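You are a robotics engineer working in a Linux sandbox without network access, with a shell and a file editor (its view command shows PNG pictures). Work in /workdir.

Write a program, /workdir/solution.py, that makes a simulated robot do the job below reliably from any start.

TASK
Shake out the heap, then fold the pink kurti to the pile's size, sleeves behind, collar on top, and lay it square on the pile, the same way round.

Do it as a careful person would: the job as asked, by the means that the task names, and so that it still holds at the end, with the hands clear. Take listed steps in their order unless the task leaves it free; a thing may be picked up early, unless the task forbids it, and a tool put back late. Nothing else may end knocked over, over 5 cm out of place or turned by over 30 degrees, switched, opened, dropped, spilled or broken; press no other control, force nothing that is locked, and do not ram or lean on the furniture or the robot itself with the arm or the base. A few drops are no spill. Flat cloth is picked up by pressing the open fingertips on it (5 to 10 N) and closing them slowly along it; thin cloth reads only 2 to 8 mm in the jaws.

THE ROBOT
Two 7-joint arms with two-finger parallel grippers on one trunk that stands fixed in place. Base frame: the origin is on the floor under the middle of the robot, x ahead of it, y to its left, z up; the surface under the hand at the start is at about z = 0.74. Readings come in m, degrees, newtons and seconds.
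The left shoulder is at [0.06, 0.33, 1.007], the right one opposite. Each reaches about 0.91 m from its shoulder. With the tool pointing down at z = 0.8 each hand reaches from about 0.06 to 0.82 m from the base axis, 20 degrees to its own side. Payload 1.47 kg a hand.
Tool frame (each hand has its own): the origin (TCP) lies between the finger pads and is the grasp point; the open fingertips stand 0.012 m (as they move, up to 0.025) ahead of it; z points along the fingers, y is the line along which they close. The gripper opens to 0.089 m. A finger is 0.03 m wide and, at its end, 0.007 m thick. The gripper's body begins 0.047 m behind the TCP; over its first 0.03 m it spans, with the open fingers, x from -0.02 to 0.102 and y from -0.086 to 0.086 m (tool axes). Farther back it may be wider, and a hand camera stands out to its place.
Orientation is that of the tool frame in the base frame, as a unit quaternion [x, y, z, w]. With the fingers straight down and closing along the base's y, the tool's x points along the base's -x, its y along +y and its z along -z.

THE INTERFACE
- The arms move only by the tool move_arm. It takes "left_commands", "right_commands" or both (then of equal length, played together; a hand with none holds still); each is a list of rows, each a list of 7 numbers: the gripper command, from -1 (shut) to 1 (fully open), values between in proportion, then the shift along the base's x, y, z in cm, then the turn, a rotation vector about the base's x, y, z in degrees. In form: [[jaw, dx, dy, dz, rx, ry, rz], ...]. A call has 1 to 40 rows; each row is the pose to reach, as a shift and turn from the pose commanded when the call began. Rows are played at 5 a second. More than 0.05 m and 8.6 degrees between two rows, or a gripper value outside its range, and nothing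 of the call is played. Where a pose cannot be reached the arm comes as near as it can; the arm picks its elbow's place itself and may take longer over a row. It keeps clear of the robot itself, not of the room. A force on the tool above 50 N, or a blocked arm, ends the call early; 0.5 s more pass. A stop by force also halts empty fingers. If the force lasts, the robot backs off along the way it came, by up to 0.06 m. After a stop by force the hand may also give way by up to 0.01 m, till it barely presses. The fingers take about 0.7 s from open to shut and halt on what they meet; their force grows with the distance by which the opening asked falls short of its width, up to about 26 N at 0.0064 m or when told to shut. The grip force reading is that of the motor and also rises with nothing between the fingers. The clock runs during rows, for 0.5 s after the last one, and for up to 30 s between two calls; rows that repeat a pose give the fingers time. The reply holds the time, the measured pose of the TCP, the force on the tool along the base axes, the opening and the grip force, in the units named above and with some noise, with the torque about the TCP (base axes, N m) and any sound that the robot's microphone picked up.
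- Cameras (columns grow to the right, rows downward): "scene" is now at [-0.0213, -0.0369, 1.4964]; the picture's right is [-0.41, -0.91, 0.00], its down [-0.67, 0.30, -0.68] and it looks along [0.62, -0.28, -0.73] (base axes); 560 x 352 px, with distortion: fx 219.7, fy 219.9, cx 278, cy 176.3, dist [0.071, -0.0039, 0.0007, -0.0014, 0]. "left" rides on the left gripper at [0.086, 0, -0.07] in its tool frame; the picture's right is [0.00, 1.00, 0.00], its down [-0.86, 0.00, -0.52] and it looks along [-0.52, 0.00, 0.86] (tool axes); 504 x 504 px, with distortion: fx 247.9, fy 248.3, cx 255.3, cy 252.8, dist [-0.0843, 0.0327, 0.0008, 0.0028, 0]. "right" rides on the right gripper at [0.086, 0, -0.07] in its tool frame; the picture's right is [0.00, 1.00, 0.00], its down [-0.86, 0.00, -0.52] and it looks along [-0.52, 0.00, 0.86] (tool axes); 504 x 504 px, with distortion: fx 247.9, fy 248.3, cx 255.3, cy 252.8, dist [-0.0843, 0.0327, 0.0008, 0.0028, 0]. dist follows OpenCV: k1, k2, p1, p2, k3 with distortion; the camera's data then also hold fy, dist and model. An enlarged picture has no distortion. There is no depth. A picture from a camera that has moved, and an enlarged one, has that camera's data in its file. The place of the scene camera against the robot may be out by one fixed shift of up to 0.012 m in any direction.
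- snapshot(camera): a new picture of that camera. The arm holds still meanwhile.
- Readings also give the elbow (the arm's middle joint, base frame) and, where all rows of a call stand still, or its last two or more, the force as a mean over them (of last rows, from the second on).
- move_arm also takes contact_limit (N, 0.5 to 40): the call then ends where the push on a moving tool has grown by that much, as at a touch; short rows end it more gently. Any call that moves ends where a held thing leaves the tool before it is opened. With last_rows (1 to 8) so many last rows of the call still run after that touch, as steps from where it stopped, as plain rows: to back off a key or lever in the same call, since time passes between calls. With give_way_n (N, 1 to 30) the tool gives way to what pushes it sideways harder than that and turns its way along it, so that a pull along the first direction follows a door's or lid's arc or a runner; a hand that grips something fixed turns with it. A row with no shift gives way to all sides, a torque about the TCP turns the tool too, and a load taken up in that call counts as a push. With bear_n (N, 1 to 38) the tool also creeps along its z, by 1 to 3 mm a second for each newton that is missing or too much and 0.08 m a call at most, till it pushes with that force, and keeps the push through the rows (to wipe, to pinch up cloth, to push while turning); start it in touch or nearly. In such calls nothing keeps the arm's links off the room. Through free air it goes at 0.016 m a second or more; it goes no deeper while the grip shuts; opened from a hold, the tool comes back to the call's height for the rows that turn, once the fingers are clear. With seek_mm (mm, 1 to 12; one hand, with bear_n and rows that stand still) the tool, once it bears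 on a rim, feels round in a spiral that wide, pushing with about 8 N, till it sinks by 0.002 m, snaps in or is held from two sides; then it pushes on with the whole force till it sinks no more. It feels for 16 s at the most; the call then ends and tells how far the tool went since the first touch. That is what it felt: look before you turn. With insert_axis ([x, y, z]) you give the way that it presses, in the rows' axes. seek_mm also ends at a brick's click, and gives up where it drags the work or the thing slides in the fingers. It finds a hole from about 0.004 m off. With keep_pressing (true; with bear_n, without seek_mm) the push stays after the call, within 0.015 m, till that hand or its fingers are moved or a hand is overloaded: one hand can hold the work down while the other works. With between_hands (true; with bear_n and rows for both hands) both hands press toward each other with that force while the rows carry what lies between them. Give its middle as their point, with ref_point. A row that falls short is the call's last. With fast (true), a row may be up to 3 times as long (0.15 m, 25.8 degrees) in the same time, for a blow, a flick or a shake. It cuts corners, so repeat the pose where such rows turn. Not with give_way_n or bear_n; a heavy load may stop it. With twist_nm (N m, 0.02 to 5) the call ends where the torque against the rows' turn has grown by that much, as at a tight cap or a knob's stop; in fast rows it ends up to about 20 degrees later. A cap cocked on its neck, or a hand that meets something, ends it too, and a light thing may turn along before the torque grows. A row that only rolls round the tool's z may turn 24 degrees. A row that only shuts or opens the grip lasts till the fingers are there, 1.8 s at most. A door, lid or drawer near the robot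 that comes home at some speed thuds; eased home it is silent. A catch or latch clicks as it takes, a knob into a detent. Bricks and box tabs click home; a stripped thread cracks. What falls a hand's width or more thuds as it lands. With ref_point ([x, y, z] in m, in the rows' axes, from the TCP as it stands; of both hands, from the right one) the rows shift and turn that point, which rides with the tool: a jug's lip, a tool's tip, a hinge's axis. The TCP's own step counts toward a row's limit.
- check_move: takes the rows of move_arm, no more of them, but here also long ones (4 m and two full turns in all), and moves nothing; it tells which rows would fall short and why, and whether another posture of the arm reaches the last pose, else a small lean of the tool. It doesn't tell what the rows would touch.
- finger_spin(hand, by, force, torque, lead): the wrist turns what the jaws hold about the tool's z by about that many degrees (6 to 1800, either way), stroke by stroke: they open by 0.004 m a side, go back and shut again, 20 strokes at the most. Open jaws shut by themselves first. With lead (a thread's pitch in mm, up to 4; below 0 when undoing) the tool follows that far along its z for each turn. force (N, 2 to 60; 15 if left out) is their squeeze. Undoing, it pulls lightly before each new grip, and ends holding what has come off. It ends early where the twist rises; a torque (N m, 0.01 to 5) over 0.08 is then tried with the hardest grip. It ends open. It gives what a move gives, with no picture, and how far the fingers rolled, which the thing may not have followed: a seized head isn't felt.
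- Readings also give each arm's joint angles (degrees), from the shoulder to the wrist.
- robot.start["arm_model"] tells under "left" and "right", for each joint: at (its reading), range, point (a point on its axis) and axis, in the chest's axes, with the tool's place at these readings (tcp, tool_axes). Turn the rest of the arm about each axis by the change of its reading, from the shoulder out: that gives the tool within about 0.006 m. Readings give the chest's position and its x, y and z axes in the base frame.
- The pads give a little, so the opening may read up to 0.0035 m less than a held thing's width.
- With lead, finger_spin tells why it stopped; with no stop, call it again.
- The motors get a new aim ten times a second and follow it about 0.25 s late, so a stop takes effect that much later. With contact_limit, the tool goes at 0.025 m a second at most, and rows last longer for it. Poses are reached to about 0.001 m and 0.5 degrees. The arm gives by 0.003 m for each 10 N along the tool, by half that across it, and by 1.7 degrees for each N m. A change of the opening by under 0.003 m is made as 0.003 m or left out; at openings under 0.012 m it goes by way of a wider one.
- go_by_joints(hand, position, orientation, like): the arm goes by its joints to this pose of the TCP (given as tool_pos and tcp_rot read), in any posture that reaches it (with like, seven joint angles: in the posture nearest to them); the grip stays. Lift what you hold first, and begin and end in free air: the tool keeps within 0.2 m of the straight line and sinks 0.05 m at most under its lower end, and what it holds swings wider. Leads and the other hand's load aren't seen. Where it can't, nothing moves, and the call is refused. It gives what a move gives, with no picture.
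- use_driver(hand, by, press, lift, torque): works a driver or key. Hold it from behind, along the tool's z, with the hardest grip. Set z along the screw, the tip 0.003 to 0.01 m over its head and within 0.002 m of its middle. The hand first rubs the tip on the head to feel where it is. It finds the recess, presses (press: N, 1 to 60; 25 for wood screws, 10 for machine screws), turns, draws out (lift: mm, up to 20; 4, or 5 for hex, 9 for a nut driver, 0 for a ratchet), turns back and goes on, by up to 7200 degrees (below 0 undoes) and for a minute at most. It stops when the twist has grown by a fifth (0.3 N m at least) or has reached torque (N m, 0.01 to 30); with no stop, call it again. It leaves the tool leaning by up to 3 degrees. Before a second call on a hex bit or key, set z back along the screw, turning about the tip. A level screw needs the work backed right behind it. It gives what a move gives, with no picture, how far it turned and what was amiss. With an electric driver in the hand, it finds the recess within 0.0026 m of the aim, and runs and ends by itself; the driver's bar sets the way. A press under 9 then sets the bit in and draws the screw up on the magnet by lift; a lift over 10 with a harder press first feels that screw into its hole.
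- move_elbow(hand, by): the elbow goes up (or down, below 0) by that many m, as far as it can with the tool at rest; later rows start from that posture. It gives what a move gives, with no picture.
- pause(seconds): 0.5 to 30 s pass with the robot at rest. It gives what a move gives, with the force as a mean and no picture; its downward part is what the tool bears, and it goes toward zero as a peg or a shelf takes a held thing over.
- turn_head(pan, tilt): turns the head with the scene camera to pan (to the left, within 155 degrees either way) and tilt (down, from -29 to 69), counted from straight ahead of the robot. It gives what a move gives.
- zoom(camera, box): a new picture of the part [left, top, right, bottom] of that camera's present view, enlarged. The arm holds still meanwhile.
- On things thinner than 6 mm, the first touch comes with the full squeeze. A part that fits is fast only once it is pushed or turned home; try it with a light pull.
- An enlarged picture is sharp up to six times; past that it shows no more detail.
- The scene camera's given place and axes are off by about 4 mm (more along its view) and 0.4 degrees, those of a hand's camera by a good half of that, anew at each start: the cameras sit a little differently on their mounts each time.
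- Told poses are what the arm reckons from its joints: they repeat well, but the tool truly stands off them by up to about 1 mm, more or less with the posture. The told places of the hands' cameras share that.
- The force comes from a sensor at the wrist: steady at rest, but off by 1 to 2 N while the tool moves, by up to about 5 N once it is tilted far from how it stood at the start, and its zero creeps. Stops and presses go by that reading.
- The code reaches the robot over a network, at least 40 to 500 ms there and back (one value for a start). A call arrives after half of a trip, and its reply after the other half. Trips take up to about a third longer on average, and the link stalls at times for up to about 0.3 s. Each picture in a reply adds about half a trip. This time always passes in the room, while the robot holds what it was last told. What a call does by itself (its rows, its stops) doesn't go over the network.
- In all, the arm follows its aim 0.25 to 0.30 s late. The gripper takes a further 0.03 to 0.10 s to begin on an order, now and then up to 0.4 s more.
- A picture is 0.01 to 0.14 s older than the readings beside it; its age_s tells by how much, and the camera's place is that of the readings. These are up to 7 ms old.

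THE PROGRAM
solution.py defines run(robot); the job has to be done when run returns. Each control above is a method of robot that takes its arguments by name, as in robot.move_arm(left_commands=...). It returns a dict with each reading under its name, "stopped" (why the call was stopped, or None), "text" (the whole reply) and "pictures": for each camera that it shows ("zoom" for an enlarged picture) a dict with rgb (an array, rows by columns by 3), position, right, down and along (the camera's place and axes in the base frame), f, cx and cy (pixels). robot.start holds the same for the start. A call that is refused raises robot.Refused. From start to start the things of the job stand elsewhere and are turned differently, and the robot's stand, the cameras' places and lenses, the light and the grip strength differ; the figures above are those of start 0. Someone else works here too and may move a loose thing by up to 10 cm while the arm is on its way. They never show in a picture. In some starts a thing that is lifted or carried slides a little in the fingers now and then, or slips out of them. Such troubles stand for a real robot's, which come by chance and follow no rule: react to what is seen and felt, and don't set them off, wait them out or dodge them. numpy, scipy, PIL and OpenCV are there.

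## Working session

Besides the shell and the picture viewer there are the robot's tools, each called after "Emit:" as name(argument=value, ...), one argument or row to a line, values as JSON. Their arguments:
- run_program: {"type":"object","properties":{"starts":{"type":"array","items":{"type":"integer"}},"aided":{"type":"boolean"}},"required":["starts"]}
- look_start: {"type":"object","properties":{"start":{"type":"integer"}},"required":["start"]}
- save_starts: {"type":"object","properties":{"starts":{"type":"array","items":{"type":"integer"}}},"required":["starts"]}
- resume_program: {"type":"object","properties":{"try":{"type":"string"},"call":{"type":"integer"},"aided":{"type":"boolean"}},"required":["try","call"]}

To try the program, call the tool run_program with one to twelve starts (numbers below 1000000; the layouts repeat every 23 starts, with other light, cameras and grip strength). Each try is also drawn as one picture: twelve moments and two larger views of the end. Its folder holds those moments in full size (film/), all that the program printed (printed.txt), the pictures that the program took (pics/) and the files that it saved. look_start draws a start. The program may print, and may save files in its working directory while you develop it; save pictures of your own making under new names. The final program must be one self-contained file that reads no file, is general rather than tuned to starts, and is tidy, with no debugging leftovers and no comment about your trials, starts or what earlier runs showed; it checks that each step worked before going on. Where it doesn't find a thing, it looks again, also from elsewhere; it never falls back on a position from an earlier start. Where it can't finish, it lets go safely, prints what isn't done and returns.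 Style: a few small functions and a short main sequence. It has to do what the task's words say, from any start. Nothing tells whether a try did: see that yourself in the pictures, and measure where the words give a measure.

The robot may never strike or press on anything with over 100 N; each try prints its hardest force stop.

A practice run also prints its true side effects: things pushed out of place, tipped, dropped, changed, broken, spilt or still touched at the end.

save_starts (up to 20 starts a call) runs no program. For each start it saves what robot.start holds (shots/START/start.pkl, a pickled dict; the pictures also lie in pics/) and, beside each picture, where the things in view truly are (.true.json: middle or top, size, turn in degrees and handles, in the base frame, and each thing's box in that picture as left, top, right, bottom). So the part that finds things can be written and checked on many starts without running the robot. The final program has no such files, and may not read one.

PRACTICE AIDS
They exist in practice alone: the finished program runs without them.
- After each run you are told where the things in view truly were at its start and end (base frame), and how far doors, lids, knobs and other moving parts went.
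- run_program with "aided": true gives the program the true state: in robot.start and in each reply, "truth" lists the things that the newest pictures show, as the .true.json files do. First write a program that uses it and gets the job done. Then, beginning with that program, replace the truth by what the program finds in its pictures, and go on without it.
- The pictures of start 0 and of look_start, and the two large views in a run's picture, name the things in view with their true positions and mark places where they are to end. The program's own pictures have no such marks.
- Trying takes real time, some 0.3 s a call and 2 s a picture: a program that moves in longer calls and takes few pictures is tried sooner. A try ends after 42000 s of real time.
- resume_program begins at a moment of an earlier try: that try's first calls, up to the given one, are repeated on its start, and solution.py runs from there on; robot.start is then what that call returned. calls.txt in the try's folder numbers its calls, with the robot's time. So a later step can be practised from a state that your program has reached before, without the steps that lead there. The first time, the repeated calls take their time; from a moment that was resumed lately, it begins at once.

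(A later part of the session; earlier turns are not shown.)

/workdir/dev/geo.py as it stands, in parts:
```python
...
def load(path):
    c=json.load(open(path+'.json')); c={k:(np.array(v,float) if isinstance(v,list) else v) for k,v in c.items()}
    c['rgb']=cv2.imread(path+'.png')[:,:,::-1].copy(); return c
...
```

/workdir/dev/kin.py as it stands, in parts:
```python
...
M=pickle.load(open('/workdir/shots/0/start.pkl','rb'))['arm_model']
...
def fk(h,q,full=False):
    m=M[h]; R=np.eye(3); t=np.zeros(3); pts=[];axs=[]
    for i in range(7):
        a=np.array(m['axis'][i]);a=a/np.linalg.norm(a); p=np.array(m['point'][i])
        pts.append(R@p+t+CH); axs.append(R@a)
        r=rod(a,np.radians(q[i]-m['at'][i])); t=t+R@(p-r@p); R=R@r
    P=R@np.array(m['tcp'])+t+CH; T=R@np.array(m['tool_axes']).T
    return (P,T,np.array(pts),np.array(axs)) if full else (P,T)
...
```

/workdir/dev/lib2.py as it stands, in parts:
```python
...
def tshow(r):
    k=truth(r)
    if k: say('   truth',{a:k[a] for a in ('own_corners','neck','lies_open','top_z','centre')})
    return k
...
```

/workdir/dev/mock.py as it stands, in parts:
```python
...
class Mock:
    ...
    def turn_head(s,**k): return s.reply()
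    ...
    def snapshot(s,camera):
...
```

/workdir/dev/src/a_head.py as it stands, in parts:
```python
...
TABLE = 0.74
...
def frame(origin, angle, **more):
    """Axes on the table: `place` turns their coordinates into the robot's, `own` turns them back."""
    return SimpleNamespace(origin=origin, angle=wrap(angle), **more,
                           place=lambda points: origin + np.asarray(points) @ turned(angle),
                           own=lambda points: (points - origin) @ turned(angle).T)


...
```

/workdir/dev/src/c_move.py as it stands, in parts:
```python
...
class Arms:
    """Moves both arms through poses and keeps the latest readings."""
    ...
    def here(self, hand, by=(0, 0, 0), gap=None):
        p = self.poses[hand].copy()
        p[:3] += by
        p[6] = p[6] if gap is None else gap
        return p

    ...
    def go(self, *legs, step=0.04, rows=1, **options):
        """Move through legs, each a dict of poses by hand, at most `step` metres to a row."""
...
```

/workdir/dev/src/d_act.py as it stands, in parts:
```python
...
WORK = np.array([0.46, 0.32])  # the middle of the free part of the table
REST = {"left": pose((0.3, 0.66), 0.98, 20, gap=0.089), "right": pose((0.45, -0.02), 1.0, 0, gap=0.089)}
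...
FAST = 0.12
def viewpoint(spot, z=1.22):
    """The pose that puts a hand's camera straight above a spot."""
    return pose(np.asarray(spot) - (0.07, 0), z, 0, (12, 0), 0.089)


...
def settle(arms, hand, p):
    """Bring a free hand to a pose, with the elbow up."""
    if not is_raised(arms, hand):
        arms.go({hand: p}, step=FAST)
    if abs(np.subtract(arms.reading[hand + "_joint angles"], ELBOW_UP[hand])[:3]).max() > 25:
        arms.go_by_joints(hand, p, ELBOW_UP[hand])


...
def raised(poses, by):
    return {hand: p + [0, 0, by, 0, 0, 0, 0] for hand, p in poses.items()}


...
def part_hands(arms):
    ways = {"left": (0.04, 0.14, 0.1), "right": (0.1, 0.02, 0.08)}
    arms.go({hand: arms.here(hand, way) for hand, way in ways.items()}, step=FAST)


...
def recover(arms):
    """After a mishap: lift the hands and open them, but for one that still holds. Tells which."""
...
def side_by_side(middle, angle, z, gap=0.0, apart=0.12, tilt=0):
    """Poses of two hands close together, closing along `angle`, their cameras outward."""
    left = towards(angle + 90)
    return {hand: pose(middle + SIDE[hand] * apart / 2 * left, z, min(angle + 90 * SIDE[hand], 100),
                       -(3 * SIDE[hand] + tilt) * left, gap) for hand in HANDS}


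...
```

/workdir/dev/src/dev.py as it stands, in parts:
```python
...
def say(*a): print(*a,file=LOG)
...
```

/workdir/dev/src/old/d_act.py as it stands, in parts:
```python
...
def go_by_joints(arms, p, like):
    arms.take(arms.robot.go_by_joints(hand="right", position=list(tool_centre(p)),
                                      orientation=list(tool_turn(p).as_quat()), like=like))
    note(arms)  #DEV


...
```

```bash
cd /workdir; cat dev/kin.py dev/wall.py dev/elbow.py; cat dev/final.sh; cat dev/mock.py
```

```text
import numpy as np, pickle
from scipy.spatial.transform import Rotation as Rot
from scipy.optimize import least_squares
M=pickle.load(open('/workdir/shots/0/start.pkl','rb'))['arm_model']
CH=np.array([0,0,1.007])
def rod(a,t):
    K=np.array([[0,-a[2],a[1]],[a[2],0,-a[0]],[-a[1],a[0],0]]); return np.eye(3)+np.sin(t)*K+(1-np.cos(t))*K@K
def fk(h,q,full=False):
    m=M[h]; R=np.eye(3); t=np.zeros(3); pts=[];axs=[]
    for i in range(7):
        a=np.array(m['axis'][i]);a=a/np.linalg.norm(a); p=np.array(m['point'][i])
        pts.append(R@p+t+CH); axs.append(R@a)
        r=rod(a,np.radians(q[i]-m['at'][i])); t=t+R@(p-r@p); R=R@r
    P=R@np.array(m['tcp'])+t+CH; T=R@np.array(m['tool_axes']).T
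    return (P,T,np.array(pts),np.array(axs)) if full else (P,T)
def ik(h,P,T,q0,iters=60):
    q=np.array(q0,float); rg=np.array(M[h]['range'])
    for _ in range(iters):
        p,R,pts,axs=fk(h,q,True)
        e=np.r_[P-p,0.3*Rot.from_matrix(T@R.T).as_rotvec()]
        if np.linalg.norm(e)<5e-4: break
        J=np.vstack([np.cross(axs,p-pts).T,0.3*axs.T])
        dq=np.degrees(J.T@np.linalg.solve(J@J.T+1e-3*np.eye(6),e))
        dq*=min(1,15/np.abs(dq).max())
        q=np.clip(q+dq,rg[:,0],rg[:,1])
    return q,np.linalg.norm(e)
def down(yaw=0): return Rot.from_euler('z',yaw,degrees=True)*Rot.from_quat([0,1,0,0])
if __name__=='__main__':
    print(fk('right',[-131.5,-50.5,63.3,39.0,79.2,134.9,84.9])[0])
    for z in (0.755,0.9,1.05,1.2,1.35,1.45):
        out=[]
        for tilt in (0,15,30,45,60,90):
            q=[0,0,0,60,0,60,0]; best=0
            for r in np.arange(0.35,1.0,0.01):
                T=(Rot.from_euler('y',-tilt,degrees=True)*down(0)).as_matrix()
                q2,e=ik('right',np.array([0.06+r,-0.33,z]),T,q)
                if e<2e-3: best=r;q=q2
            out.append(round(best,2))
        print(z,out)
    for h in ('left','right'):
        print(h,fk(h,[0,0,0,60,0,60,0],True))
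import sys; sys.path.insert(0,'/workdir/dev')
from mock import *
import io,contextlib
os.makedirs('/tmp/mock',exist_ok=True); os.chdir('/tmp/mock'); sys.dont_write_bytecode=True
sp=importlib.util.spec_from_file_location('sol','/workdir/solution.py'); S=importlib.util.module_from_spec(sp); sp.loader.exec_module(S)
piles=[(json.load(open(f'/workdir/shots/{i}/pics/000_scene.true.json'))['things'][1]) for i in range(23)]
print([(i,*np.round(t['centre'][:2],2).tolist(),t['yaw']+90) for i,t in enumerate(piles)])
orig=kin.ik
for like in ([22,-3,18,115,2,68,37],[0,-3,40,115,2,68,37],[-20,-3,60,115,2,68,37]):
  for cams,lean in ((90,0),(0,0),(90,15)):
    res=[]
    for i in (1,4,10,11,6,19):
        m=Mock(S,i,shapes); A=S.Arms(m); S.X.update(cams=cams); t=piles[i]; mid=np.array(t['centre'][:2]); ang=t['yaw']+90
        rec=[]
        def ik(h,P,T,q0,iters=60):
            q,e=orig(h,P,T,q0,iters); pts=kin.fk(h,q,True)[2]; rec.append((h,min(pts[3][1],pts[5][1]),e,abs(q[6]),q[3])); return q,e
        with contextlib.redirect_stdout(io.StringIO()):
            A.go({'left':S.viewpoint(S.WORK),'right':S.REST['right']},step=0.12); S.go_by_joints(A,S.REST['right'],like); kin.ik=ik
            T=lambda x,z:S.across(np.array([x,0.32]),84,z,2); P=lambda a,u,l=0:S.across(mid+a*S.towards(ang),ang+90,0.782+u,2,0,l)
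            A.go(T(0.64,0.8),T(0.26,0.78),T(0.45,0.76),T(0.28,1.05),P(0.13,0.26),P(-0.1,0.014,lean),P(-0.1,0.09,lean),step=0.12); S.part_hands(A,S.HANDS)
        kin.ik=orig
        res.append('%d: y%.3f e%.0f q7 %.0f q4 %.0f'%(i,min(r[1] for r in rec if r[0]=='right'),1000*max(r[2] for r in rec),max(r[3] for r in rec),max(r[4] for r in rec)))
    print(like[:3],cams,lean,' | '.join(res))
import sys,re,glob; sys.path.insert(0,'/workdir/dev')
from kin import *
def clear(q):
    P,T,pts,axs=fk('right',q,True)
    e=pts[3]; w=pts[5]
    return P,e,w,axs[3]
if __name__=='__main__':
  for d in sys.argv[1:]:
    L=open(d+'/log.txt').read().split('\n'); print(d)
    for i,l in enumerate(L):
        if l.startswith('['):
            q=eval(L[i+2].split(' q ')[1]); P,e,w,a=clear(q)
            print('%-22s'%l.split(']')[0],P.round(2),'el',e.round(2),'wr',w.round(2),'ax4',a.round(2),q,l.split('stop=')[1][:20].replace('None',''))
#!/bin/bash
cd /workdir/dev/src; cat a_head.py b_see.py b2_pile.py c_move.py d_act.py z_main.py | grep -v '#DEV' | cat -s | python3 -c "
import sys,re
s=sys.stdin.read()
s=re.sub(r'\n\n(?=(def |class |# -----))','\n\n\n',s)
s=re.sub(r'(# -----[^\n]*(?:\n#[^\n]*)*)\n\n\n',r'\1\n\n',s)
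s=s.replace('\n\nPATTERN = draw','\n\n\nPATTERN = draw')
open('/workdir/solution.py','w').write(s)"
cd /tmp; python3 -c "import sys; sys.dont_write_bytecode=True; sys.path.insert(0,'/workdir'); import solution"; python3 -m pyflakes /workdir/solution.py 2>/dev/null; grep -n -E "say\(|X\[|TRUTH|note\(|tshow" /workdir/solution.py; wc -l /workdir/solution.py
import sys,os,pickle,json,numpy as np,cv2,importlib.util
from scipy.spatial.transform import Rotation as Rot
sys.path.insert(0,'/workdir/dev'); import geo,kin
class Refused(Exception): pass
class Mock:
    Refused=Refused
    def __init__(s,S,start=0,shapes=None):
        s.S=S; s.start=pickle.load(open(f'/workdir/shots/{start}/start.pkl','rb')); s.r=dict(s.start); s.t=0; s.shapes=shapes; s.n=0
        s.truth=s.start['truth']=json.load(open(f'/workdir/shots/{start}/pics/000_scene.true.json'))['things']
        s.q={h:np.array(s.r[h+'_joint angles']) for h in S.HANDS}
    def reply(s): s.r=dict(s.r,t=round(s.t,1),text='',stopped=None,pictures={}); return s.r
    def turn_head(s,**k): return s.reply()
    def zoom(s,**k): return {}
    def pause(s,seconds): s.t+=seconds; return s.reply()
    def move_elbow(s,**k): return s.reply()
    def go_by_joints(s,hand,position,orientation,like=None):
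        s.q[hand],e=kin.ik(hand,np.array(position),Rot.from_quat(orientation).as_matrix(),like,200)
        s.r=dict(s.r); s.r[hand+'_joint angles']=list(s.q[hand]); s.r[hand+'_tool_pos']=list(position); s.r[hand+'_tcp_rot']=list(orientation); s.t+=2; return s.reply()
    def move_arm(s,fast=False,**k):
        json.dumps(k); s.r=dict(s.r); m=3 if fast else 1
        assert not(fast and 'bear_n' in k)
        for h in s.S.HANDS:
            if h+'_commands' not in k: continue
            rows=np.array(k[h+'_commands'])
            if k.get('contact_limit',9)<5: rows=rows[:1]
            pass; assert len(rows)<=40 and abs(rows[:,0]).max()<=1
            p0=np.array(s.r[h+'_tool_pos']); R0=Rot.from_quat(s.r[h+'_tcp_rot']); p,R=p0,R0
            for row in rows:
                p1=p0+row[1:4]/100; R1=Rot.from_rotvec(row[4:],degrees=True)*R0
                d=np.linalg.norm(p1-p); a=np.degrees((R1*R.inv()).magnitude())
                if d>0.05*m or a>8.6*m: print('ROW LIMIT',h,round(d,3),round(a,1),fast,sys._getframe(3).f_code.co_name)
                p,R=p1,R1
                s.q[h],e=kin.ik(h,p,R.as_matrix(),s.q[h],20)
                if h=='right':
                    pts=kin.fk(h,s.q[h],True)[2]
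                    if min(pts[3][1],pts[5][1])<-0.35: print('WALL',p.round(2),pts[3].round(2),pts[5].round(2),s.q[h].round(),sys._getframe(3).f_code.co_name)
                if e>0.004: print('REACH',h,p.round(2),round(e,3),s.q[h].round(),sys._getframe(3).f_code.co_name)
            s.r[h+'_tool_pos']=list(p); s.r[h+'_tcp_rot']=list(R.as_quat()); s.r[h+'_opening']=max(0.004,(rows[-1,0]+1)/2*0.089); s.r[h+'_grip_force']=20.; s.r[h+'_joint angles']=list(s.q[h])
        s.t+=0.2*len(rows)+0.8
        return s.reply()
    def snapshot(s,camera):
        if camera=='scene': return {}
        R=Rot.from_quat(s.r[camera+'_tcp_rot']); c=dict(s.start['pictures'][camera]); S=s.S
        c['position']=s.r[camera+'_tool_pos']+R.apply([0.086,0,-0.07]); c['right'],c['down'],c['along']=R.apply([[0,1,0],[-0.856,0,-0.517],[-0.517,0,0.856]])
        im=np.full((504,504,3),190,np.uint8)
        def poly(pts,col,z=0.744):
            pts=np.array(pts); pts=np.vstack([np.linspace(a,b,12) for a,b in zip(pts,np.roll(pts,-1,0))])
            uv=geo.project(c,np.c_[pts,np.full(len(pts),z)]); uv=uv[uv[:,0]>-5000]
            if len(uv)>2: cv2.fillPoly(im,[uv.astype(np.int32)],col)
        k,y=s.truth[0],s.truth[1]
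        T=S.turned(y['yaw']+90); box=np.array([(-.115,-.095),(.1,-.095),(.115,-.05),(.115,.05),(.1,.095),(-.115,.095)])
        poly(y['centre'][:2]+box@T,(200,150,30),0.782); poly(y['centre'][:2]+np.array([(.06,-.04),(.11,-.05),(.11,.05),(.06,.04)])@T,(150,110,20),0.782)
        s.n+=1; s.t+=0.3
        for sh in s.shapes(s,camera,sys._getframe(2)): poly(sh,(170,50,85))
        if getattr(s,'up',0): s.up=0; poly([(0.6,0.29),(0.6,0.31),(0.55,0.31),(0.55,0.29)],(210,160,90))
        return dict(pictures={camera:dict(c,rgb=im)},truth=s.truth)
def shapes(s,camera,frame):
    names=[]
    while frame: names.append(frame.f_code.co_name); frame=frame.f_back
    k=s.truth[0]; y=s.truth[1]; c=np.array(k['centre'][:2]); H=s.S.HALF; T=s.S.turned; W=np.vstack([H,H[-2:0:-1]*(1,-1)])
    rect=lambda L:np.array([(0,-.095),(L,-.095),(L,.095),(0,.095)])
    if 'find_pile' in names: return []
    if 'search' in names: return [[np.array(k['own_corners'][2][:2])-(0.015,0),c+(0,-0.08),c+(0.08,0),c+(0,0.08)]]
    if 'lay_by_corners' in names: return [[(0.42,0.45),(0.5,0.3),(0.42,0.05),(0.36,0.3)]]
    if 'check_stack' in names: return [(rect(0.229)-(0.115,0))@T(y['yaw']+90)+y['centre'][:2]]
    if 'fold_hem' in names or 'lift_packet' in names: return [rect(0.225)@T(-6)+(0.24,0.33)]
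    if 'fold_sides' in names:
        s.folds=getattr(s,'folds',0)+1
        if s.folds%5==0: return [rect(0.43)@T(-6)+(0.24,0.33)]
    else:
        s.surveys=getattr(s,'surveys',0)+1
        if s.surveys==1: return [[(0.33,0.61),(0.28,0.11),(0.45,0.17),(0.61,0.44)]]
        if s.surveys==2: return [np.maximum(W,(0.13,-1))@T(-6)+(0.18,0.37)]
    return [W@T(-6)+(0.24,0.33)]
if __name__=='__main__':
    os.makedirs('/tmp/mock',exist_ok=True); os.chdir('/tmp/mock'); sys.dont_write_bytecode=True
    for v in map(int,sys.argv[1:]):
        sp=importlib.util.spec_from_file_location('sol','/workdir/solution.py'); S=importlib.util.module_from_spec(sp); sp.loader.exec_module(S)
        S.variant=lambda tag:v
        m=Mock(S,v%23,shapes); S.run(m); print('variant',v,'t',round(m.t)); os.system("grep -A12 -E 'CRASH' log.txt; grep -E 'MISHAP|FIT|FLAT|PILE|NOTE s' log.txt")
```

View /workdir/runs/028_start203/film.png

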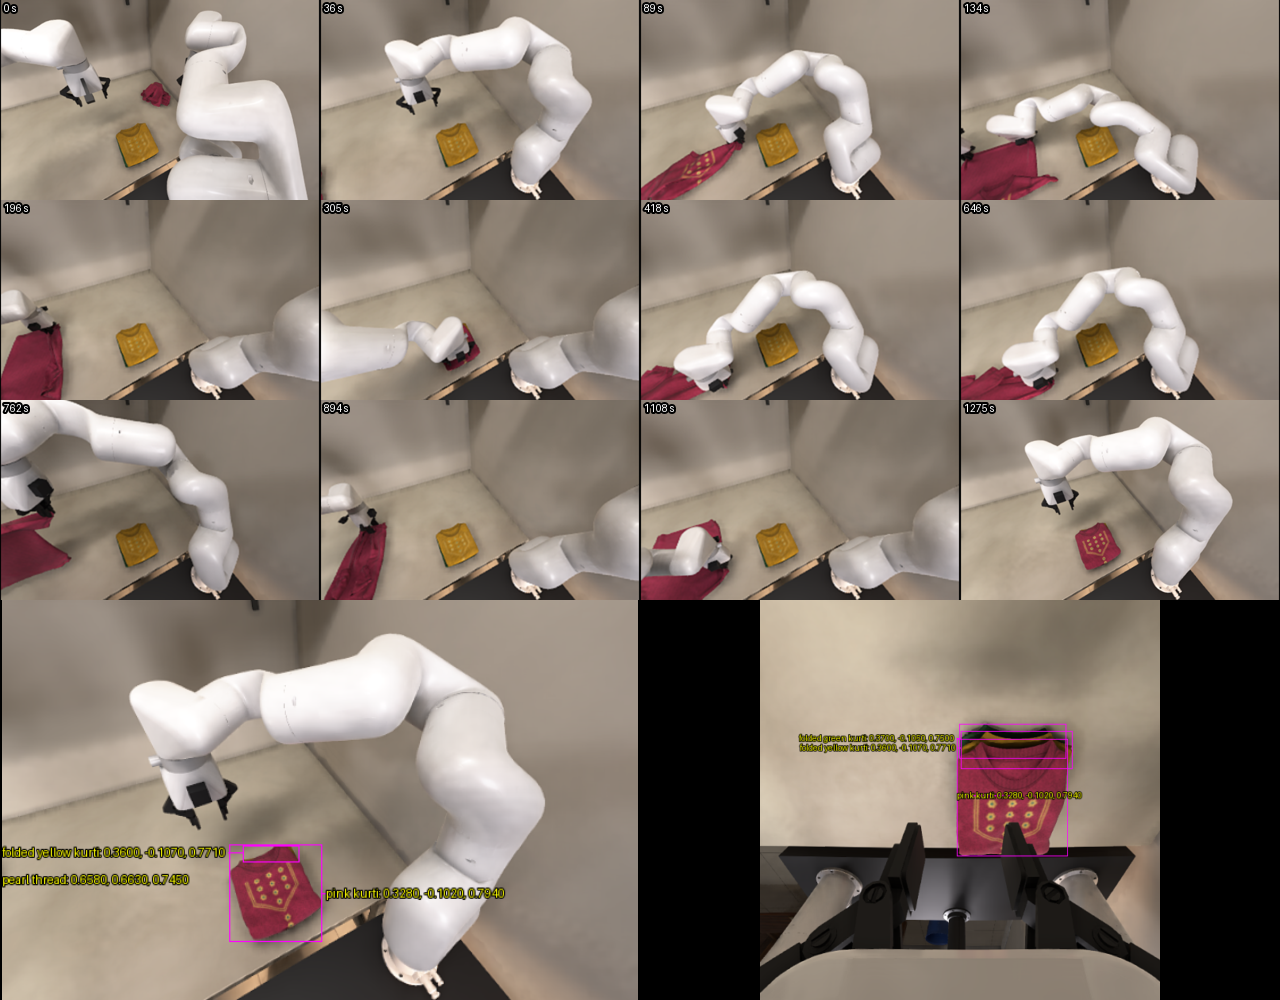

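```bash
cd /workdir; cat dev/src/dev.py; cat dev/build.sh; cat dev/src/e22.py; cat dev/judge.py; python3 - <<'E'
import json,numpy as np
for i in range(23):
    t=json.load(open(f'/workdir/shots/{i}/pics/000_scene.true.json'))['things']
    print(i,np.round(t[1]['centre'],3),round(t[1]['yaw']+90),'| heap',np.round(t[0]['centre'][:2],2))
E
python3 -c "
import sys; sys.path.insert(0,'/workdir/dev')
import kin; print(kin.M['right']['range'])"
```

```text
import os, time, sys, traceback
LOG=open('log.txt','w',buffering=1); T0=time.time(); TRUTH={}; X={}
np.set_printoptions(precision=3,suppress=True,linewidth=200,legacy='1.25')
def say(*a): print(*a,file=LOG)
def note(A,options={}):
    r=A.reading; f=sys._getframe(); names=[]
    while f and f.f_code.co_name!='run':
        if f.f_code.co_name not in('note','play','go'): names.append(f.f_code.co_name)
        f=f.f_back
    n=max([len(v) for k,v in options.items() if k.endswith('commands')]+[0])
    say(f"[{'<'.join(names)}] t={r['t']} real={time.time()-T0:.0f} rows={n} {'bear' if 'bear_n' in options else ''} stop={r['stopped']}")
    for h in HANDS:
        if h+'_commands' in options or not options:
            say('   ',h[0],A.poses[h],'err',(1000*(r[h+'_tool_pos']-tool_centre(A.poses[h]))).round().astype(int),'F',r[h+'_contact_force'],'w',r[h+'_opening'],r[h+'_grip_force'],'q',[round(a) for a in r[h+'_joint angles']],'el',np.round(r[h+'_elbow'],2))
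    for l in r['text'].split('\n'):
        if not l.startswith(('t:','left_','right_','chest','head','left joints','right joints')): say('   !!',l)
def tshow(r):
    for t in r.get('truth',[]):
        TRUTH[t['name']]=t
        if t['name']=='pink kurti': say('   truth',{a:t.get(a) for a in ('own_corners','neck','lies_open','top_z','centre')})
def variant(tag):
    os.makedirs('/tmp/var',exist_ok=True)
    for i in range(1000):
        try: os.mkdir(f'/tmp/var/{tag}_{i}'); say('variant',i,os.getcwd()); return i
        except FileExistsError: pass
def side_view(A,pile):
    A.go({'left':pose(pile.origin+(0,0.2),0.9,90,(0,-25),0.089)},step=0.12)
    c=A.robot.snapshot(camera='left')['pictures']['left']; d=np.append(pile.origin,0.8)-c['position']; z=d@c['along']
    u,v=c['cx']+c['f']*(d@c['right'])/z,c['cy']+c['f']*(d@c['down'])/z
    try: A.robot.zoom(camera='left',box=[int(u-130),int(max(v-80,0)),int(u+130),int(v+90)])
    except Exception as e: say('zoom',e)
#!/bin/bash
# build.sh part... : development build
cd /workdir/dev/src; cat a_head.py b_see.py b2_pile.py c_move.py dev.py "$@" > /workdir/solution.py; cd /tmp; python3 -c "import sys; sys.dont_write_bytecode=True; sys.path.insert(0,'/workdir'); import solution"


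def run(robot):
    v=variant('e22'); arms=Arms(robot); tshow(robot.start); robot.turn_head(pan=0,tilt=50)
    X.update(corner=([0.022,0.034][v//2%2],[0.012,0.022][v%2]),sleeve=[0.24,0.14,0.17][v//4%3],tmax=200); say('X',X)
    lays=[]
    for attempt in range(6):
        try:
            fit=shake_out(arms,recover(arms) if attempt else None,lays)
            pile=find_pile(arms)
            cloth,chest=fold_sides(arms,fit,pile)
            fold_hem(arms,cloth,chest,pile)
            pile=find_pile(arms)
            stack(arms,chest,pile); pat(arms,pile); say('NOTE | end'); check_stack(arms,pile)
            say('NOTE DONE'); return
        except (Mishap,robot.Refused) as e:
            say('MISHAP',e); lays+=['mishap']*bool(lays)
            if arms.reading['t']>X['tmax']-40: return
        except Exception: say('CRASH',traceback.format_exc()); return
# usage: judge.py RUN -> final top views with the pile's true outline, and measures
import sys,glob,re,json; sys.path.insert(0,'/workdir/dev'); sys.path.insert(0,'/workdir'); sys.dont_write_bytecode=True
import geo, numpy as np, cv2
import solution as S
from scipy import ndimage
def pic(f): return geo.load(f[:-4])
def rgbtop(c,z,pile,half=0.17,res=0.001):
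    g=np.stack(np.mgrid[half:-half:-res,half:-half:-res],-1); P=pile.place(g.reshape(-1,2))
    uv=geo.project(c,np.c_[P,np.full(len(P),z)]).reshape(g.shape).astype(np.float32)
    return cv2.remap(np.asarray(c['rgb']),uv[...,0],uv[...,1],cv2.INTER_CUBIC)
def stacks(d):
    fs=sorted(glob.glob(d+'/pics/*_left.png'),key=lambda f:int(f.split('/')[-1].split('_')[0])); cs=[pic(f) for f in fs]; out=[]
    for i,c in enumerate(cs):
        if c['position'][1]<-0.02 and i>=3 and abs(c['position'][1]+0.18)>0.012 and cs[i-1]['position'][1]>0.1 and cs[i-2]['position'][1]<0.1:
            pile=S.measure_pile(cs[i-3:i-1])
            if pile: out.append((fs[i],c,pile,cs[i-1]))
    return out
def measures(c,pile):
    view=S.top_view(c,pile.level+0.02); mask=ndimage.binary_fill_holes(S.biggest(view.pink)); st=view.warm&ndimage.binary_erosion(mask,iterations=3)
    cells=pile.own(S.CELLS[mask]); over=S.extent(cells)*[[-1],[1]]-np.array([pile.length,pile.width])/2
    aside=pile.own(S.CELLS[st])[:,1].mean()-S.extent(cells)[:,1].mean(); found=np.ptp(S.extent(cells),axis=0)
    return dict(over=(1000*over.T.ravel()).round().astype(int).tolist(),size=(1000*(found-(pile.length,pile.width))).round().astype(int).tolist(),fill=round(len(cells)*S.CELL**2/found.prod(),2),bulge=round(1000*S.bulge(cells)),aside=round(1000*aside),bare=round(1e4*S.area(view.yellow&~S.grow(mask,0.024)),1))
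if __name__=='__main__':
    ims=[]
    for run in sys.argv[1:]:
      for d in sorted(glob.glob(f'runs/{run}*')):
        for f,c,pile,_ in stacks(d):
            m=measures(c,pile); n=d.split('start')[1]+':'+f.split('/')[-1][:3]; print(n,m,'pile',pile.origin.round(3),round(pile.angle),round(pile.length,3),round(pile.width,3),round(pile.level,3))
            im=rgbtop(c,pile.level+0.02,pile).copy(); cv2.rectangle(im,(170-95,170-115),(170+95,170+115),(0,255,0),1); cv2.putText(im,n,(3,14),0,0.5,(0,0,200),1); ims.append(im)
    k=5 if len(ims)>12 else 4; ims+=[ims[0]*0]*(-len(ims)%k); geo.save('viz/a.png',np.vstack([np.hstack(ims[i:i+k]) for i in range(0,len(ims),k)]))
0 [ 0.389 -0.077  0.771] 9 | heap [ 0.66 -0.38]
1 [ 0.378 -0.136  0.771] 10 | heap [ 0.68 -0.29]
2 [ 0.401 -0.092  0.771] 1 | heap [ 0.68 -0.3 ]
3 [ 0.398 -0.107  0.771] -3 | heap [ 0.67 -0.29]
4 [ 0.4   -0.147  0.771] 31 | heap [ 0.69 -0.32]
5 [ 0.443 -0.08   0.771] 26 | heap [ 0.69 -0.35]
6 [ 0.463 -0.099  0.771] -1 | heap [ 0.67 -0.29]
7 [ 0.425 -0.099  0.771] 29 | heap [ 0.65 -0.33]
8 [ 0.449 -0.1    0.771] 28 | heap [ 0.66 -0.37]
9 [ 0.389 -0.096  0.771] -1 | heap [ 0.66 -0.27]
10 [ 0.433 -0.093  0.771] -19 | heap [ 0.66 -0.38]
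11 [ 0.399 -0.14   0.771] -10 | heap [ 0.69 -0.28]
12 [ 0.417 -0.139  0.771] 13 | heap [ 0.56 -0.36]
13 [ 0.444 -0.09   0.771] 8 | heap [ 0.61 -0.36]
14 [ 0.434 -0.116  0.771] -13 | heap [ 0.67 -0.36]
15 [ 0.438 -0.096  0.771] 10 | heap [ 0.7  -0.32]
16 [ 0.409 -0.062  0.771] -24 | heap [ 0.66 -0.27]
17 [ 0.39  -0.119  0.771] -18 | heap [ 0.66 -0.35]
18 [ 0.446 -0.096  0.771] -10 | heap [ 0.68 -0.28]
19 [ 0.36  -0.107  0.771] -1 | heap [ 0.64 -0.37]
20 [ 0.344 -0.082  0.771] -5 | heap [ 0.67 -0.38]
21 [ 0.433 -0.093  0.771] -14 | heap [ 0.7  -0.35]
22 [ 0.396 -0.14   0.771] -13 | heap [ 0.67 -0.33]
[[-175.0, 175.0], [-116.0, 118.0], [-175.0, 175.0], [-3.0, 181.0], [-175.0, 175.0], [-95.0, 178.0], [-175.0, 175.0]]
```

```bash
cd /workdir; cat > dev/src/e29.py <<'E'


def run(robot):
    arms=Arms(robot); tshow(robot.start); robot.turn_head(pan=-50,tilt=35)
    t=TRUTH['folded yellow kurti']; pile=frame(np.array(t['centre'][:2]),t['yaw']+90,level=0.782); say('PILE',pile.origin,pile.angle)
    for like,ang in (([-45,-10,80,115,2,68,37],-6),([-45,-10,80,115,2,68,37],-16),([-65,-25,85,115,2,68,37],-6),([-20,-10,60,115,2,68,37],-6)):
        say('NOTE like',like,ang)
        try:
            chest=frame(np.array([0.25,0.33]),ang); fold=0.23
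            settle(arms,'left',viewpoint(WORK)); settle(arms,'right',REST['right'])
            arms.go_by_joints('right',REST['right'],like)
            at=lambda down,up,*more: side_by_side(chest.place((down,-0.004)),chest.angle,TABLE+up,*more)
            arms.go(at(fold,0.2,0.05,0.3),step=FAST)
            arms.go(raised(at(fold-0.015,0.005,0.05),0.12),raised(at(fold-0.015,0.005,0.05),0.08),step=FAST)
            arms.go(at(fold-0.015,0.012,0.05))
            arms.go(at(fold-0.033,0.08),at(0.06,0.24),at(0.12,0.32),step=0.045)
            end=-0.09
            at=lambda along,up,gap=0: side_by_side(pile.place((along,0.003)),pile.angle,pile.level+up,gap,tilt=5)
            arms.go(at(0.13,0.28),step=0.045)
            arms.go(at(0.13,0.21),at(-0.02,0.06),at(end,0.04),step=0.03)
            arms.go(at(end-0.045,0.04,0.05),step=0.02); robot.snapshot(camera='scene')
            arms.go(at(end-0.045,0.12,0.05),step=0.02)
            part_hands(arms)
            settle(arms,'left',viewpoint(WORK)); settle(arms,'right',REST['right'])
        except (Mishap,robot.Refused) as e:
            say('MISHAP',e); robot.snapshot(camera='scene')
            try: arms.go({'right':arms.here('right',(0.1,0,0.05))},step=0.03); recover(arms)
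            except (Mishap,robot.Refused) as e: say('MISHAP2',e); return
E
grep -n "DEV" dev/src/*.py | head -40; bash dev/build.sh d_act.py e29.py
```

```text
dev/src/b2_pile.py:10:    say("FLAT", round(fit.angle), np.array(edges), "body %.3f" % sample(cloth.mask, fit.place(body)).mean(), "out %.3f %.3f" % (out.min(), out.max()), "st", len(cloth.stitches))  #DEV
dev/src/b2_pile.py:38:    say("ENDS", (along > rim).sum(), (along < -rim).sum())  #DEV
dev/src/b_see.py:26:                           rgb=rgb,  #DEV
dev/src/c_move.py:103:        self.reading = reply; note(self, options)  #DEV
dev/src/c_move.py:116:            say("NOTE refused")  #DEV
dev/src/c_move.py:121:        note(self)  #DEV
dev/src/c_move.py:128:        tshow(reply)  #DEV
dev/src/d_act.py:73:            say("PILE", round(pile.level, 4), pile.origin, pile.angle, round(pile.length, 3), round(pile.width, 3), "true", *[(t["centre"], t["yaw"] + 90) for t in TRUTH.values() if "yellow" in t["name"]])  #DEV
dev/src/d_act.py:111:    say("PINCH", {h: (grips[h][6], round(arms.poses[h][2], 4), arms.reading[h + "_opening"], arms.reading[h + "_grip_force"], arms.reading[h + "_contact_force"][2]) for h in grips})  #DEV
dev/src/d_act.py:252:    say("WIDTH %.3f" % width, arms.reading["left_contact_force"], arms.reading["right_contact_force"])  #DEV
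dev/src/d_act.py:288:    say("FIT", history[-1], "collar %.2f" % collar.score, round(collar.angle), collar.face_up, "hem %.2f" % hem.score, round(hem.angle), hem.face_up)  #DEV
dev/src/d_act.py:365:        say("NOTE s%d" % side, (1000 * spot).round())  #DEV
dev/src/d_act.py:379:        say("NOTE h%d" % side, (1000 * spot).round())  #DEV
dev/src/d_act.py:390:    strip(cloth, fit, "STRIP")  #DEV
dev/src/d_act.py:407:    say("NOTE shape", (1000 * (found - size)).round(), "fill %.2f" % (len(cells) * CELL ** 2 / found.prod()), "bulge %.0f" % (1000 * bulge(cells)))  #DEV
dev/src/d_act.py:422:def strip(cloth, fit, name):  #DEV
dev/src/d_act.py:423:    cells = fit.own(cloth.cells)  #DEV
dev/src/d_act.py:424:    say(name, np.percentile(cells[:, 0], [0, 100]), [(1000 * np.percentile(cells[abs(cells[:, 0] - d) < 0.01, 1], [0, 100])).round().astype(int).tolist() for d in (0.05, 0.12, 0.2, 0.28, 0.34, 0.39) if (abs(cells[:, 0] - d) < 0.01).any()])  #DEV
dev/src/d_act.py:447:    say("NOTE bite", [round(1e4 * arms.reading[hand + "_opening"]) for hand in HANDS])  #DEV
dev/src/d_act.py:463:    arms.robot.snapshot(camera="scene")  #DEV
dev/src/d_act.py:466:    say("NOTE held", [round(1e4 * arms.reading[hand + "_opening"]) for hand in HANDS], arms.reading["left_grip_force"], arms.reading["left_contact_force"][0], arms.reading["right_contact_force"][0])  #DEV
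dev/src/d_act.py:488:    side_view(arms, pile)  #DEV
dev/src/d_act.py:494:    say("NOTE stack", (1000 * overhang.T.ravel()).round(), "aside %.3f" % aside, "bare %.4f" % area(view.yellow & ~grow(mask, 0.024)), "top", TRUTH.get("pink kurti", {}).get("top_z"), TRUTH.get("pink kurti", {}).get("centre", [0] * 3)[2])  #DEV
```

Emit:
run_program(
  starts=[19,20,22,4],
  aided=true,
)

```text
start 19: the program ran to its end; ended at 135 s after 65 calls; force stops 0; side effects: none; picture: runs/029_start19/film.png
truly, at the start (base frame, m): pink kurti middle [0.644, -0.366, 0.772], its own corners (two of the hem, then the upper outer ends) [[0.652, -0.287, 0.741], [0.648, -0.36, 0.741], [0.539, -0.4, 0.741], [0.728, -0.324, 0.741]], the middle of its top edge [0.608, -0.446, 0.745], 21% lying open; folded yellow kurti middle [0.36, -0.107, 0.771], turned -91.0 degrees; folded green kurti middle [0.37, -0.105, 0.75], turned -94.0 degrees
truly, at the end (base frame, m): pink kurti middle [0.644, -0.366, 0.772], its own corners (two of the hem, then the upper outer ends) [[0.652, -0.287, 0.741], [0.648, -0.36, 0.741], [0.539, -0.4, 0.741], [0.728, -0.324, 0.741]], the middle of its top edge [0.608, -0.446, 0.745], 21% lying open; folded yellow kurti middle [0.36, -0.107, 0.771], turned -91.0 degrees; folded green kurti middle [0.37, -0.105, 0.75], turned -94.0 degrees

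start 20: the program ran to its end; ended at 126 s after 68 calls; force stops 0; side effects: none; picture: runs/029_start20/film.png
truly, at the start (base frame, m): pink kurti middle [0.674, -0.382, 0.772], its own corners (two of the hem, then the upper outer ends) [[0.671, -0.303, 0.741], [0.678, -0.375, 0.741], [0.575, -0.43, 0.741], [0.752, -0.328, 0.741]], the middle of its top edge [0.65, -0.465, 0.745], 21% lying open; folded yellow kurti middle [0.344, -0.082, 0.771], turned -95.0 degrees; folded green kurti middle [0.354, -0.084, 0.75], turned -97.0 degrees
truly, at the end (base frame, m): pink kurti middle [0.674, -0.382, 0.772], its own corners (two of the hem, then the upper outer ends) [[0.671, -0.303, 0.741], [0.678, -0.375, 0.741], [0.575, -0.43, 0.741], [0.752, -0.328, 0.741]], the middle of its top edge [0.65, -0.465, 0.745], 21% lying open; folded yellow kurti middle [0.344, -0.082, 0.771], turned -95.0 degrees; folded green kurti middle [0.354, -0.084, 0.75], turned -97.0 degrees

start 22: the program ran to its end; ended at 138 s after 68 calls; force stops 0; side effects: none; picture: runs/029_start22/film.png
truly, at the start (base frame, m): pink kurti middle [0.672, -0.329, 0.772], its own corners (two of the hem, then the upper outer ends) [[0.66, -0.25, 0.741], [0.675, -0.322, 0.741], [0.578, -0.387, 0.741], [0.743, -0.267, 0.741]], the middle of its top edge [0.657, -0.415, 0.745], 20% lying open; folded yellow kurti middle [0.396, -0.14, 0.771], turned -103.0 degrees; folded green kurti middle [0.405, -0.14, 0.75], turned -106.0 degrees
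truly, at the end (base frame, m): pink kurti middle [0.672, -0.329, 0.772], its own corners (two of the hem, then the upper outer ends) [[0.66, -0.25, 0.741], [0.675, -0.322, 0.741], [0.578, -0.387, 0.741], [0.743, -0.267, 0.741]], the middle of its top edge [0.657, -0.415, 0.745], 20% lying open; folded yellow kurti middle [0.396, -0.14, 0.771], turned -103.0 degrees; folded green kurti middle [0.405, -0.14, 0.75], turned -106.0 degrees

start 4: the program ran to its end; ended at 131 s after 68 calls; force stops 0; side effects: none; picture: runs/029_start4/film.png
truly, at the start (base frame, m): pink kurti middle [0.69, -0.316, 0.772], its own corners (two of the hem, then the upper outer ends) [[0.668, -0.239, 0.741], [0.692, -0.308, 0.741], [0.604, -0.385, 0.741], [0.753, -0.245, 0.741]], the middle of its top edge [0.686, -0.403, 0.745], 20% lying open; folded yellow kurti middle [0.4, -0.147, 0.771], turned -59.0 degrees; folded green kurti middle [0.406, -0.142, 0.75], turned -62.0 degrees
truly, at the end (base frame, m): pink kurti middle [0.69, -0.316, 0.772], its own corners (two of the hem, then the upper outer ends) [[0.668, -0.239, 0.741], [0.692, -0.308, 0.741], [0.604, -0.385, 0.741], [0.753, -0.245, 0.741]], the middle of its top edge [0.686, -0.403, 0.745], 20% lying open; folded yellow kurti middle [0.4, -0.147, 0.771], turned -59.0 degrees; folded green kurti middle [0.406, -0.142, 0.75], turned -62.0 degrees
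```

```bash
cd /workdir; cp dev/final_v4.py solution.py; python3 dev/elbow.py runs/029_start19 runs/029_start20 | cut -c1-190; grep -h -E "MISHAP|NOTE" runs/029_start*/log.txt
```

```text
runs/029_start19
NOTE like [-45, -10, 80, 115, 2, 68, 37] -6
NOTE like [-45, -10, 80, 115, 2, 68, 37] -16
MISHAP stopped in row 14 (right hand): the arm was blocked (forearm on something outside); the commanded pose is now the measured one
NOTE like [-65, -25, 85, 115, 2, 68, 37] -6
NOTE like [-20, -10, 60, 115, 2, 68, 37] -6
NOTE like [-45, -10, 80, 115, 2, 68, 37] -6
NOTE like [-45, -10, 80, 115, 2, 68, 37] -16
MISHAP stopped in row 3 (right hand): the arm was blocked (forearm on something outside); the commanded pose is now the measured one
NOTE like [-65, -25, 85, 115, 2, 68, 37] -6
NOTE like [-20, -10, 60, 115, 2, 68, 37] -6
NOTE like [-45, -10, 80, 115, 2, 68, 37] -6
NOTE like [-45, -10, 80, 115, 2, 68, 37] -16
MISHAP stopped in row 2 (right hand): the arm was blocked (forearm on something outside); the commanded pose is now the measured one
NOTE like [-65, -25, 85, 115, 2, 68, 37] -6
NOTE like [-20, -10, 60, 115, 2, 68, 37] -6
NOTE like [-45, -10, 80, 115, 2, 68, 37] -6
NOTE like [-45, -10, 80, 115, 2, 68, 37] -16
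MISHAP stopped in row 3 (right hand): the arm was blocked (forearm on something outside); the commanded pose is now the measured one
NOTE like [-65, -25, 85, 115, 2, 68, 37] -6
NOTE like [-20, -10, 60, 115, 2, 68, 37] -6Traceback (most recent call last):
  File "/workdir/dev/elbow.py", line 12, in <module>
    q=eval(L[i+2].split(' q ')[1]); P,e,w,a=clear(q)
           ~~~~~~~~~~~~~~~~~~~^^^
IndexError: list index out of range
```

```bash
cd /workdir; cat > dev/elbow.py <<'E'
import sys,re,glob; sys.path.insert(0,'/workdir/dev')
from kin import *
def clear(q):
    P,T,pts,axs=fk('right',q,True)
    return P,pts[3],pts[5],axs[3]
if __name__=='__main__':
  for d in sys.argv[1:]:
    print(d); head=''
    for l in open(d+'/log.txt').read().split('\n'):
        if l.startswith(('NOTE','MISHAP')): print(l[:100])
        if l.startswith('['): head=l
        if l.startswith('    r '):
            q=eval(l.split(' q ')[1].split(' el ')[0]); P,e,w,a=clear(q)
            print('%-14s'%head.split(']')[0][:14],P.round(2),'el',e.round(2),'wr',w.round(2),q,head.split('stop=')[1][:20].replace('None',''))
E
python3 dev/elbow.py runs/029_start19 | cut -c1-190; ls runs/029_start19/pics
```

```text
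runs/029_start19
NOTE like [-45, -10, 80, 115, 2, 68, 37] -6
[settle        [ 0.45 -0.02  1.02] el [ 0.14 -0.31  1.29] wr [ 0.4  -0.07  1.26] [-20, 8, 62, 104, -8, 72, 44] 
[go_by_joints  [ 0.45 -0.02  1.01] el [ 0.14 -0.31  1.29] wr [ 0.39 -0.07  1.26] [-20, 8, 62, 105, -8, 72, 44] 
[              [0.46 0.16 0.97] el [ 0.23 -0.22  1.23] wr [0.42 0.07 1.21] [24, 34, 37, 77, -19, 72, 157] 
[              [0.45 0.24 0.84] el [ 0.25 -0.15  1.14] wr [0.42 0.16 1.08] [37, 54, 32, 64, -26, 65, 163] 
[              [0.45 0.25 0.78] el [ 0.26 -0.14  1.11] wr [0.42 0.16 1.02] [38, 61, 31, 62, -29, 61, 164] 
[              [0.36 0.25 1.08] el [ 0.19 -0.18  1.23] wr [0.32 0.14 1.31] [39, 34, 40, 61, -22, 81, 169] 
[              [ 0.49 -0.17  1.09] el [ 0.09 -0.31  1.3 ] wr [ 0.42 -0.18  1.34] [-3, -3, 24, 100, -1, 84, 112] 
[              [ 0.27 -0.16  0.85] el [-0.07 -0.33  1.28] wr [ 0.2  -0.18  1.1 ] [11, -33, 33, 164, 21, 47, 115] 
[              [ 0.23 -0.16  0.84] el [-0.11 -0.36  1.25] wr [ 0.16 -0.19  1.09] [19, -43, 33, 170, 26, 52, 118] 
[              [ 0.22 -0.16  0.92] el [-0.14 -0.37  1.22] wr [ 0.16 -0.19  1.17] [17, -52, 27, 161, 21, 71, 118] 
[part_hands    [ 0.32 -0.14  1.  ] el [-0.06 -0.32  1.28] wr [ 0.26 -0.16  1.25] [6, -32, 25, 137, 12, 74, 115] 
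[go_by_joints< [ 0.32 -0.14  1.  ] el [-0.06 -0.32  1.28] wr [ 0.26 -0.16  1.25] [6, -32, 25, 137, 12, 74, 115] 
[settle        [ 0.45 -0.02  1.01] el [ 0.12 -0.29  1.3 ] wr [ 0.39 -0.07  1.26] [14, 4, 25, 105, -2, 71, 40] 
NOTE like [-45, -10, 80, 115, 2, 68, 37] -16
[settle        [ 0.45 -0.02  1.01] el [ 0.12 -0.29  1.3 ] wr [ 0.39 -0.07  1.26] [15, 4, 25, 105, -2, 71, 40] 
[go_by_joints  [ 0.44 -0.02  1.01] el [ 0.13 -0.3   1.29] wr [ 0.39 -0.07  1.26] [-16, 7, 58, 105, -6, 72, 43] 
[              [0.43 0.11 0.96] el [ 0.2  -0.25  1.26] wr [0.39 0.04 1.21] [16, 24, 41, 93, -16, 67, 167] 
[              [0.45 0.2  0.85] el [ 0.25 -0.18  1.17] wr [0.41 0.12 1.09] [31, 47, 34, 76, -27, 62, 174] 
[              [0.43 0.21 0.77] el [ 0.25 -0.15  1.16] wr [0.4  0.13 1.02] [39, 50, 22, 80, -20, 51, 171] 
[              [0.35 0.23 1.08] el [ 0.15 -0.17  1.24] wr [0.3  0.14 1.32] [61, 28, 3, 62, -1, 83, 169] 
[              [ 0.49 -0.17  1.08] el [ 0.1  -0.32  1.3 ] wr [ 0.42 -0.19  1.33] [34, -3, -12, 101, -2, 83, 114] 
[              [ 0.28 -0.16  0.85] el [-0.01 -0.38  1.29] wr [ 0.22 -0.2   1.1 ] [35, -27, 4, 163, 0, 45, 129] stopped in row 14 (r
MISHAP stopped in row 14 (right hand): the arm was blocked (forearm on something outside); the comma
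[              [ 0.38 -0.16  0.9 ] el [ 0.04 -0.34  1.3 ] wr [ 0.31 -0.19  1.15] [30, -15, -1, 144, -2, 52, 121] 
[recover       [ 0.38 -0.16  0.92] el [ 0.03 -0.35  1.3 ] wr [ 0.32 -0.19  1.17] [29, -17, -1, 142, -2, 56, 121] 
[part_hands<re [ 0.48 -0.14  1.  ] el [ 0.1  -0.31  1.3 ] wr [ 0.41 -0.17  1.25] [27, -2, -2, 114, -2, 70, 116] 
[go_by_joints< [ 0.48 -0.14  1.  ] el [ 0.1  -0.31  1.3 ] wr [ 0.41 -0.17  1.25] [27, -2, -2, 114, -2, 70, 116] 
[settle<go_to_ [ 0.45 -0.02  1.01] el [ 0.12 -0.29  1.3 ] wr [ 0.39 -0.07  1.26] [33, 4, 6, 105, 0, 71, 39] 
[go_by_joints< [ 0.45 -0.02  1.01] el [ 0.13 -0.29  1.29] wr [ 0.39 -0.07  1.25] [9, 5, 31, 105, -3, 71, 40] 
NOTE like [-65, -25, 85, 115, 2, 68, 37] -6
[settle        [ 0.45 -0.02  1.01] el [ 0.13 -0.29  1.29] wr [ 0.39 -0.07  1.25] [9, 5, 31, 105, -3, 71, 40] 
[go_by_joints  [ 0.45 -0.02  1.01] el [ 0.08 -0.24  1.29] wr [ 0.38 -0.05  1.26] [-72, -14, 104, 104, 14, 73, 28] 
[              [0.46 0.15 0.97] el [ 0.11 -0.1   1.19] wr [0.4  0.1  1.21] [-90, -49, 111, 74, 48, 84, 122] 
[              [0.46 0.24 0.85] el [ 0.13 -0.06  1.11] wr [0.38 0.18 1.09] [-95, -65, 119, 62, 57, 75, 128] 
[              [0.45 0.24 0.77] el [ 0.14 -0.05  1.07] wr [0.39 0.19 1.01] [-97, -72, 122, 60, 60, 72, 128] 
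[              [0.36 0.25 1.09] el [ 0.08 -0.1   1.2 ] wr [0.29 0.16 1.32] [-83, -46, 108, 58, 49, 90, 139] 
[              [ 0.49 -0.17  1.09] el [ 0.07 -0.23  1.29] wr [ 0.41 -0.17  1.33] [-66, -19, 75, 100, 17, 85, 98] 
[              [ 0.27 -0.17  0.85] el [-0.13 -0.23  1.21] wr [ 0.19 -0.16  1.09] [-16, -51, 60, 162, 47, 61, 95] 
[              [ 0.23 -0.16  0.84] el [-0.17 -0.27  1.18] wr [ 0.15 -0.17  1.09] [-5, -60, 57, 167, 50, 68, 99] 
[              [ 0.22 -0.16  0.92] el [-0.19 -0.27  1.17] wr [ 0.15 -0.17  1.17] [-5, -65, 44, 159, 38, 82, 101] 
[part_hands    [ 0.32 -0.14  1.  ] el [-0.09 -0.22  1.24] wr [ 0.25 -0.14  1.25] [-23, -45, 46, 136, 29, 81, 98] 
[settle        [ 0.45 -0.02  1.02] el [ 0.14 -0.31  1.29] wr [ 0.4  -0.07  1.26] [-19, 8, 61, 104, -8, 72, 44] 
NOTE like [-20, -10, 60, 115, 2, 68, 37] -6
[settle        [ 0.45 -0.02  1.01] el [ 0.14 -0.31  1.29] wr [ 0.39 -0.07  1.26] [-20, 8, 62, 105, -7, 72, 44] 
[go_by_joints  [ 0.45 -0.02  1.02] el [ 0.13 -0.3   1.29] wr [ 0.39 -0.07  1.26] [-9, 6, 50, 104, -5, 72, 42] 
[              [0.46 0.15 0.97] el [ 0.22 -0.22  1.23] wr [0.42 0.07 1.21] [27, 33, 32, 77, -16, 72, 154] 
[              [0.46 0.24 0.85] el [ 0.25 -0.15  1.15] wr [0.42 0.15 1.09] [38, 53, 29, 64, -24, 64, 162] 
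[              [0.46 0.24 0.77] el [ 0.26 -0.13  1.11] wr [0.42 0.16 1.01] [40, 60, 26, 63, -25, 60, 162] 
[              [0.36 0.25 1.08] el [ 0.19 -0.18  1.23] wr [0.32 0.14 1.31] [42, 33, 33, 60, -17, 81, 166] 
[              [ 0.49 -0.17  1.09] el [ 0.09 -0.31  1.3 ] wr [ 0.42 -0.19  1.34] [2, -3, 19, 100, -1, 83, 112] 
[              [ 0.27 -0.17  0.84] el [-0.05 -0.34  1.28] wr [ 0.2  -0.19  1.09] [16, -31, 26, 165, 16, 46, 118] 
[              [ 0.22 -0.16  0.84] el [-0.09 -0.37  1.26] wr [ 0.16 -0.19  1.09] [23, -41, 28, 170, 22, 51, 122] 
[              [ 0.22 -0.16  0.92] el [-0.13 -0.38  1.23] wr [ 0.16 -0.19  1.17] [22, -51, 23, 161, 17, 70, 121] 
[part_hands    [ 0.32 -0.14  1.01] el [-0.05 -0.34  1.28] wr [ 0.26 -0.17  1.25] [12, -31, 20, 137, 9, 74, 118] 
[go_by_joints< [ 0.33 -0.14  1.01] el [-0.05 -0.34  1.28] wr [ 0.26 -0.17  1.25] [12, -31, 20, 137, 9, 73, 118] 
[settle        [ 0.45 -0.02  1.01] el [ 0.12 -0.29  1.3 ] wr [ 0.39 -0.07  1.26] [20, 4, 19, 105, -2, 71, 39] 
000_left.json
000_left.png
000_right.json
000_right.png
000_scene.json
000_scene.png
016_scene.json
016_scene.png
035_scene.json
035_scene.png
059_scene.json
059_scene.png
078_scene.json
078_scene.png
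```

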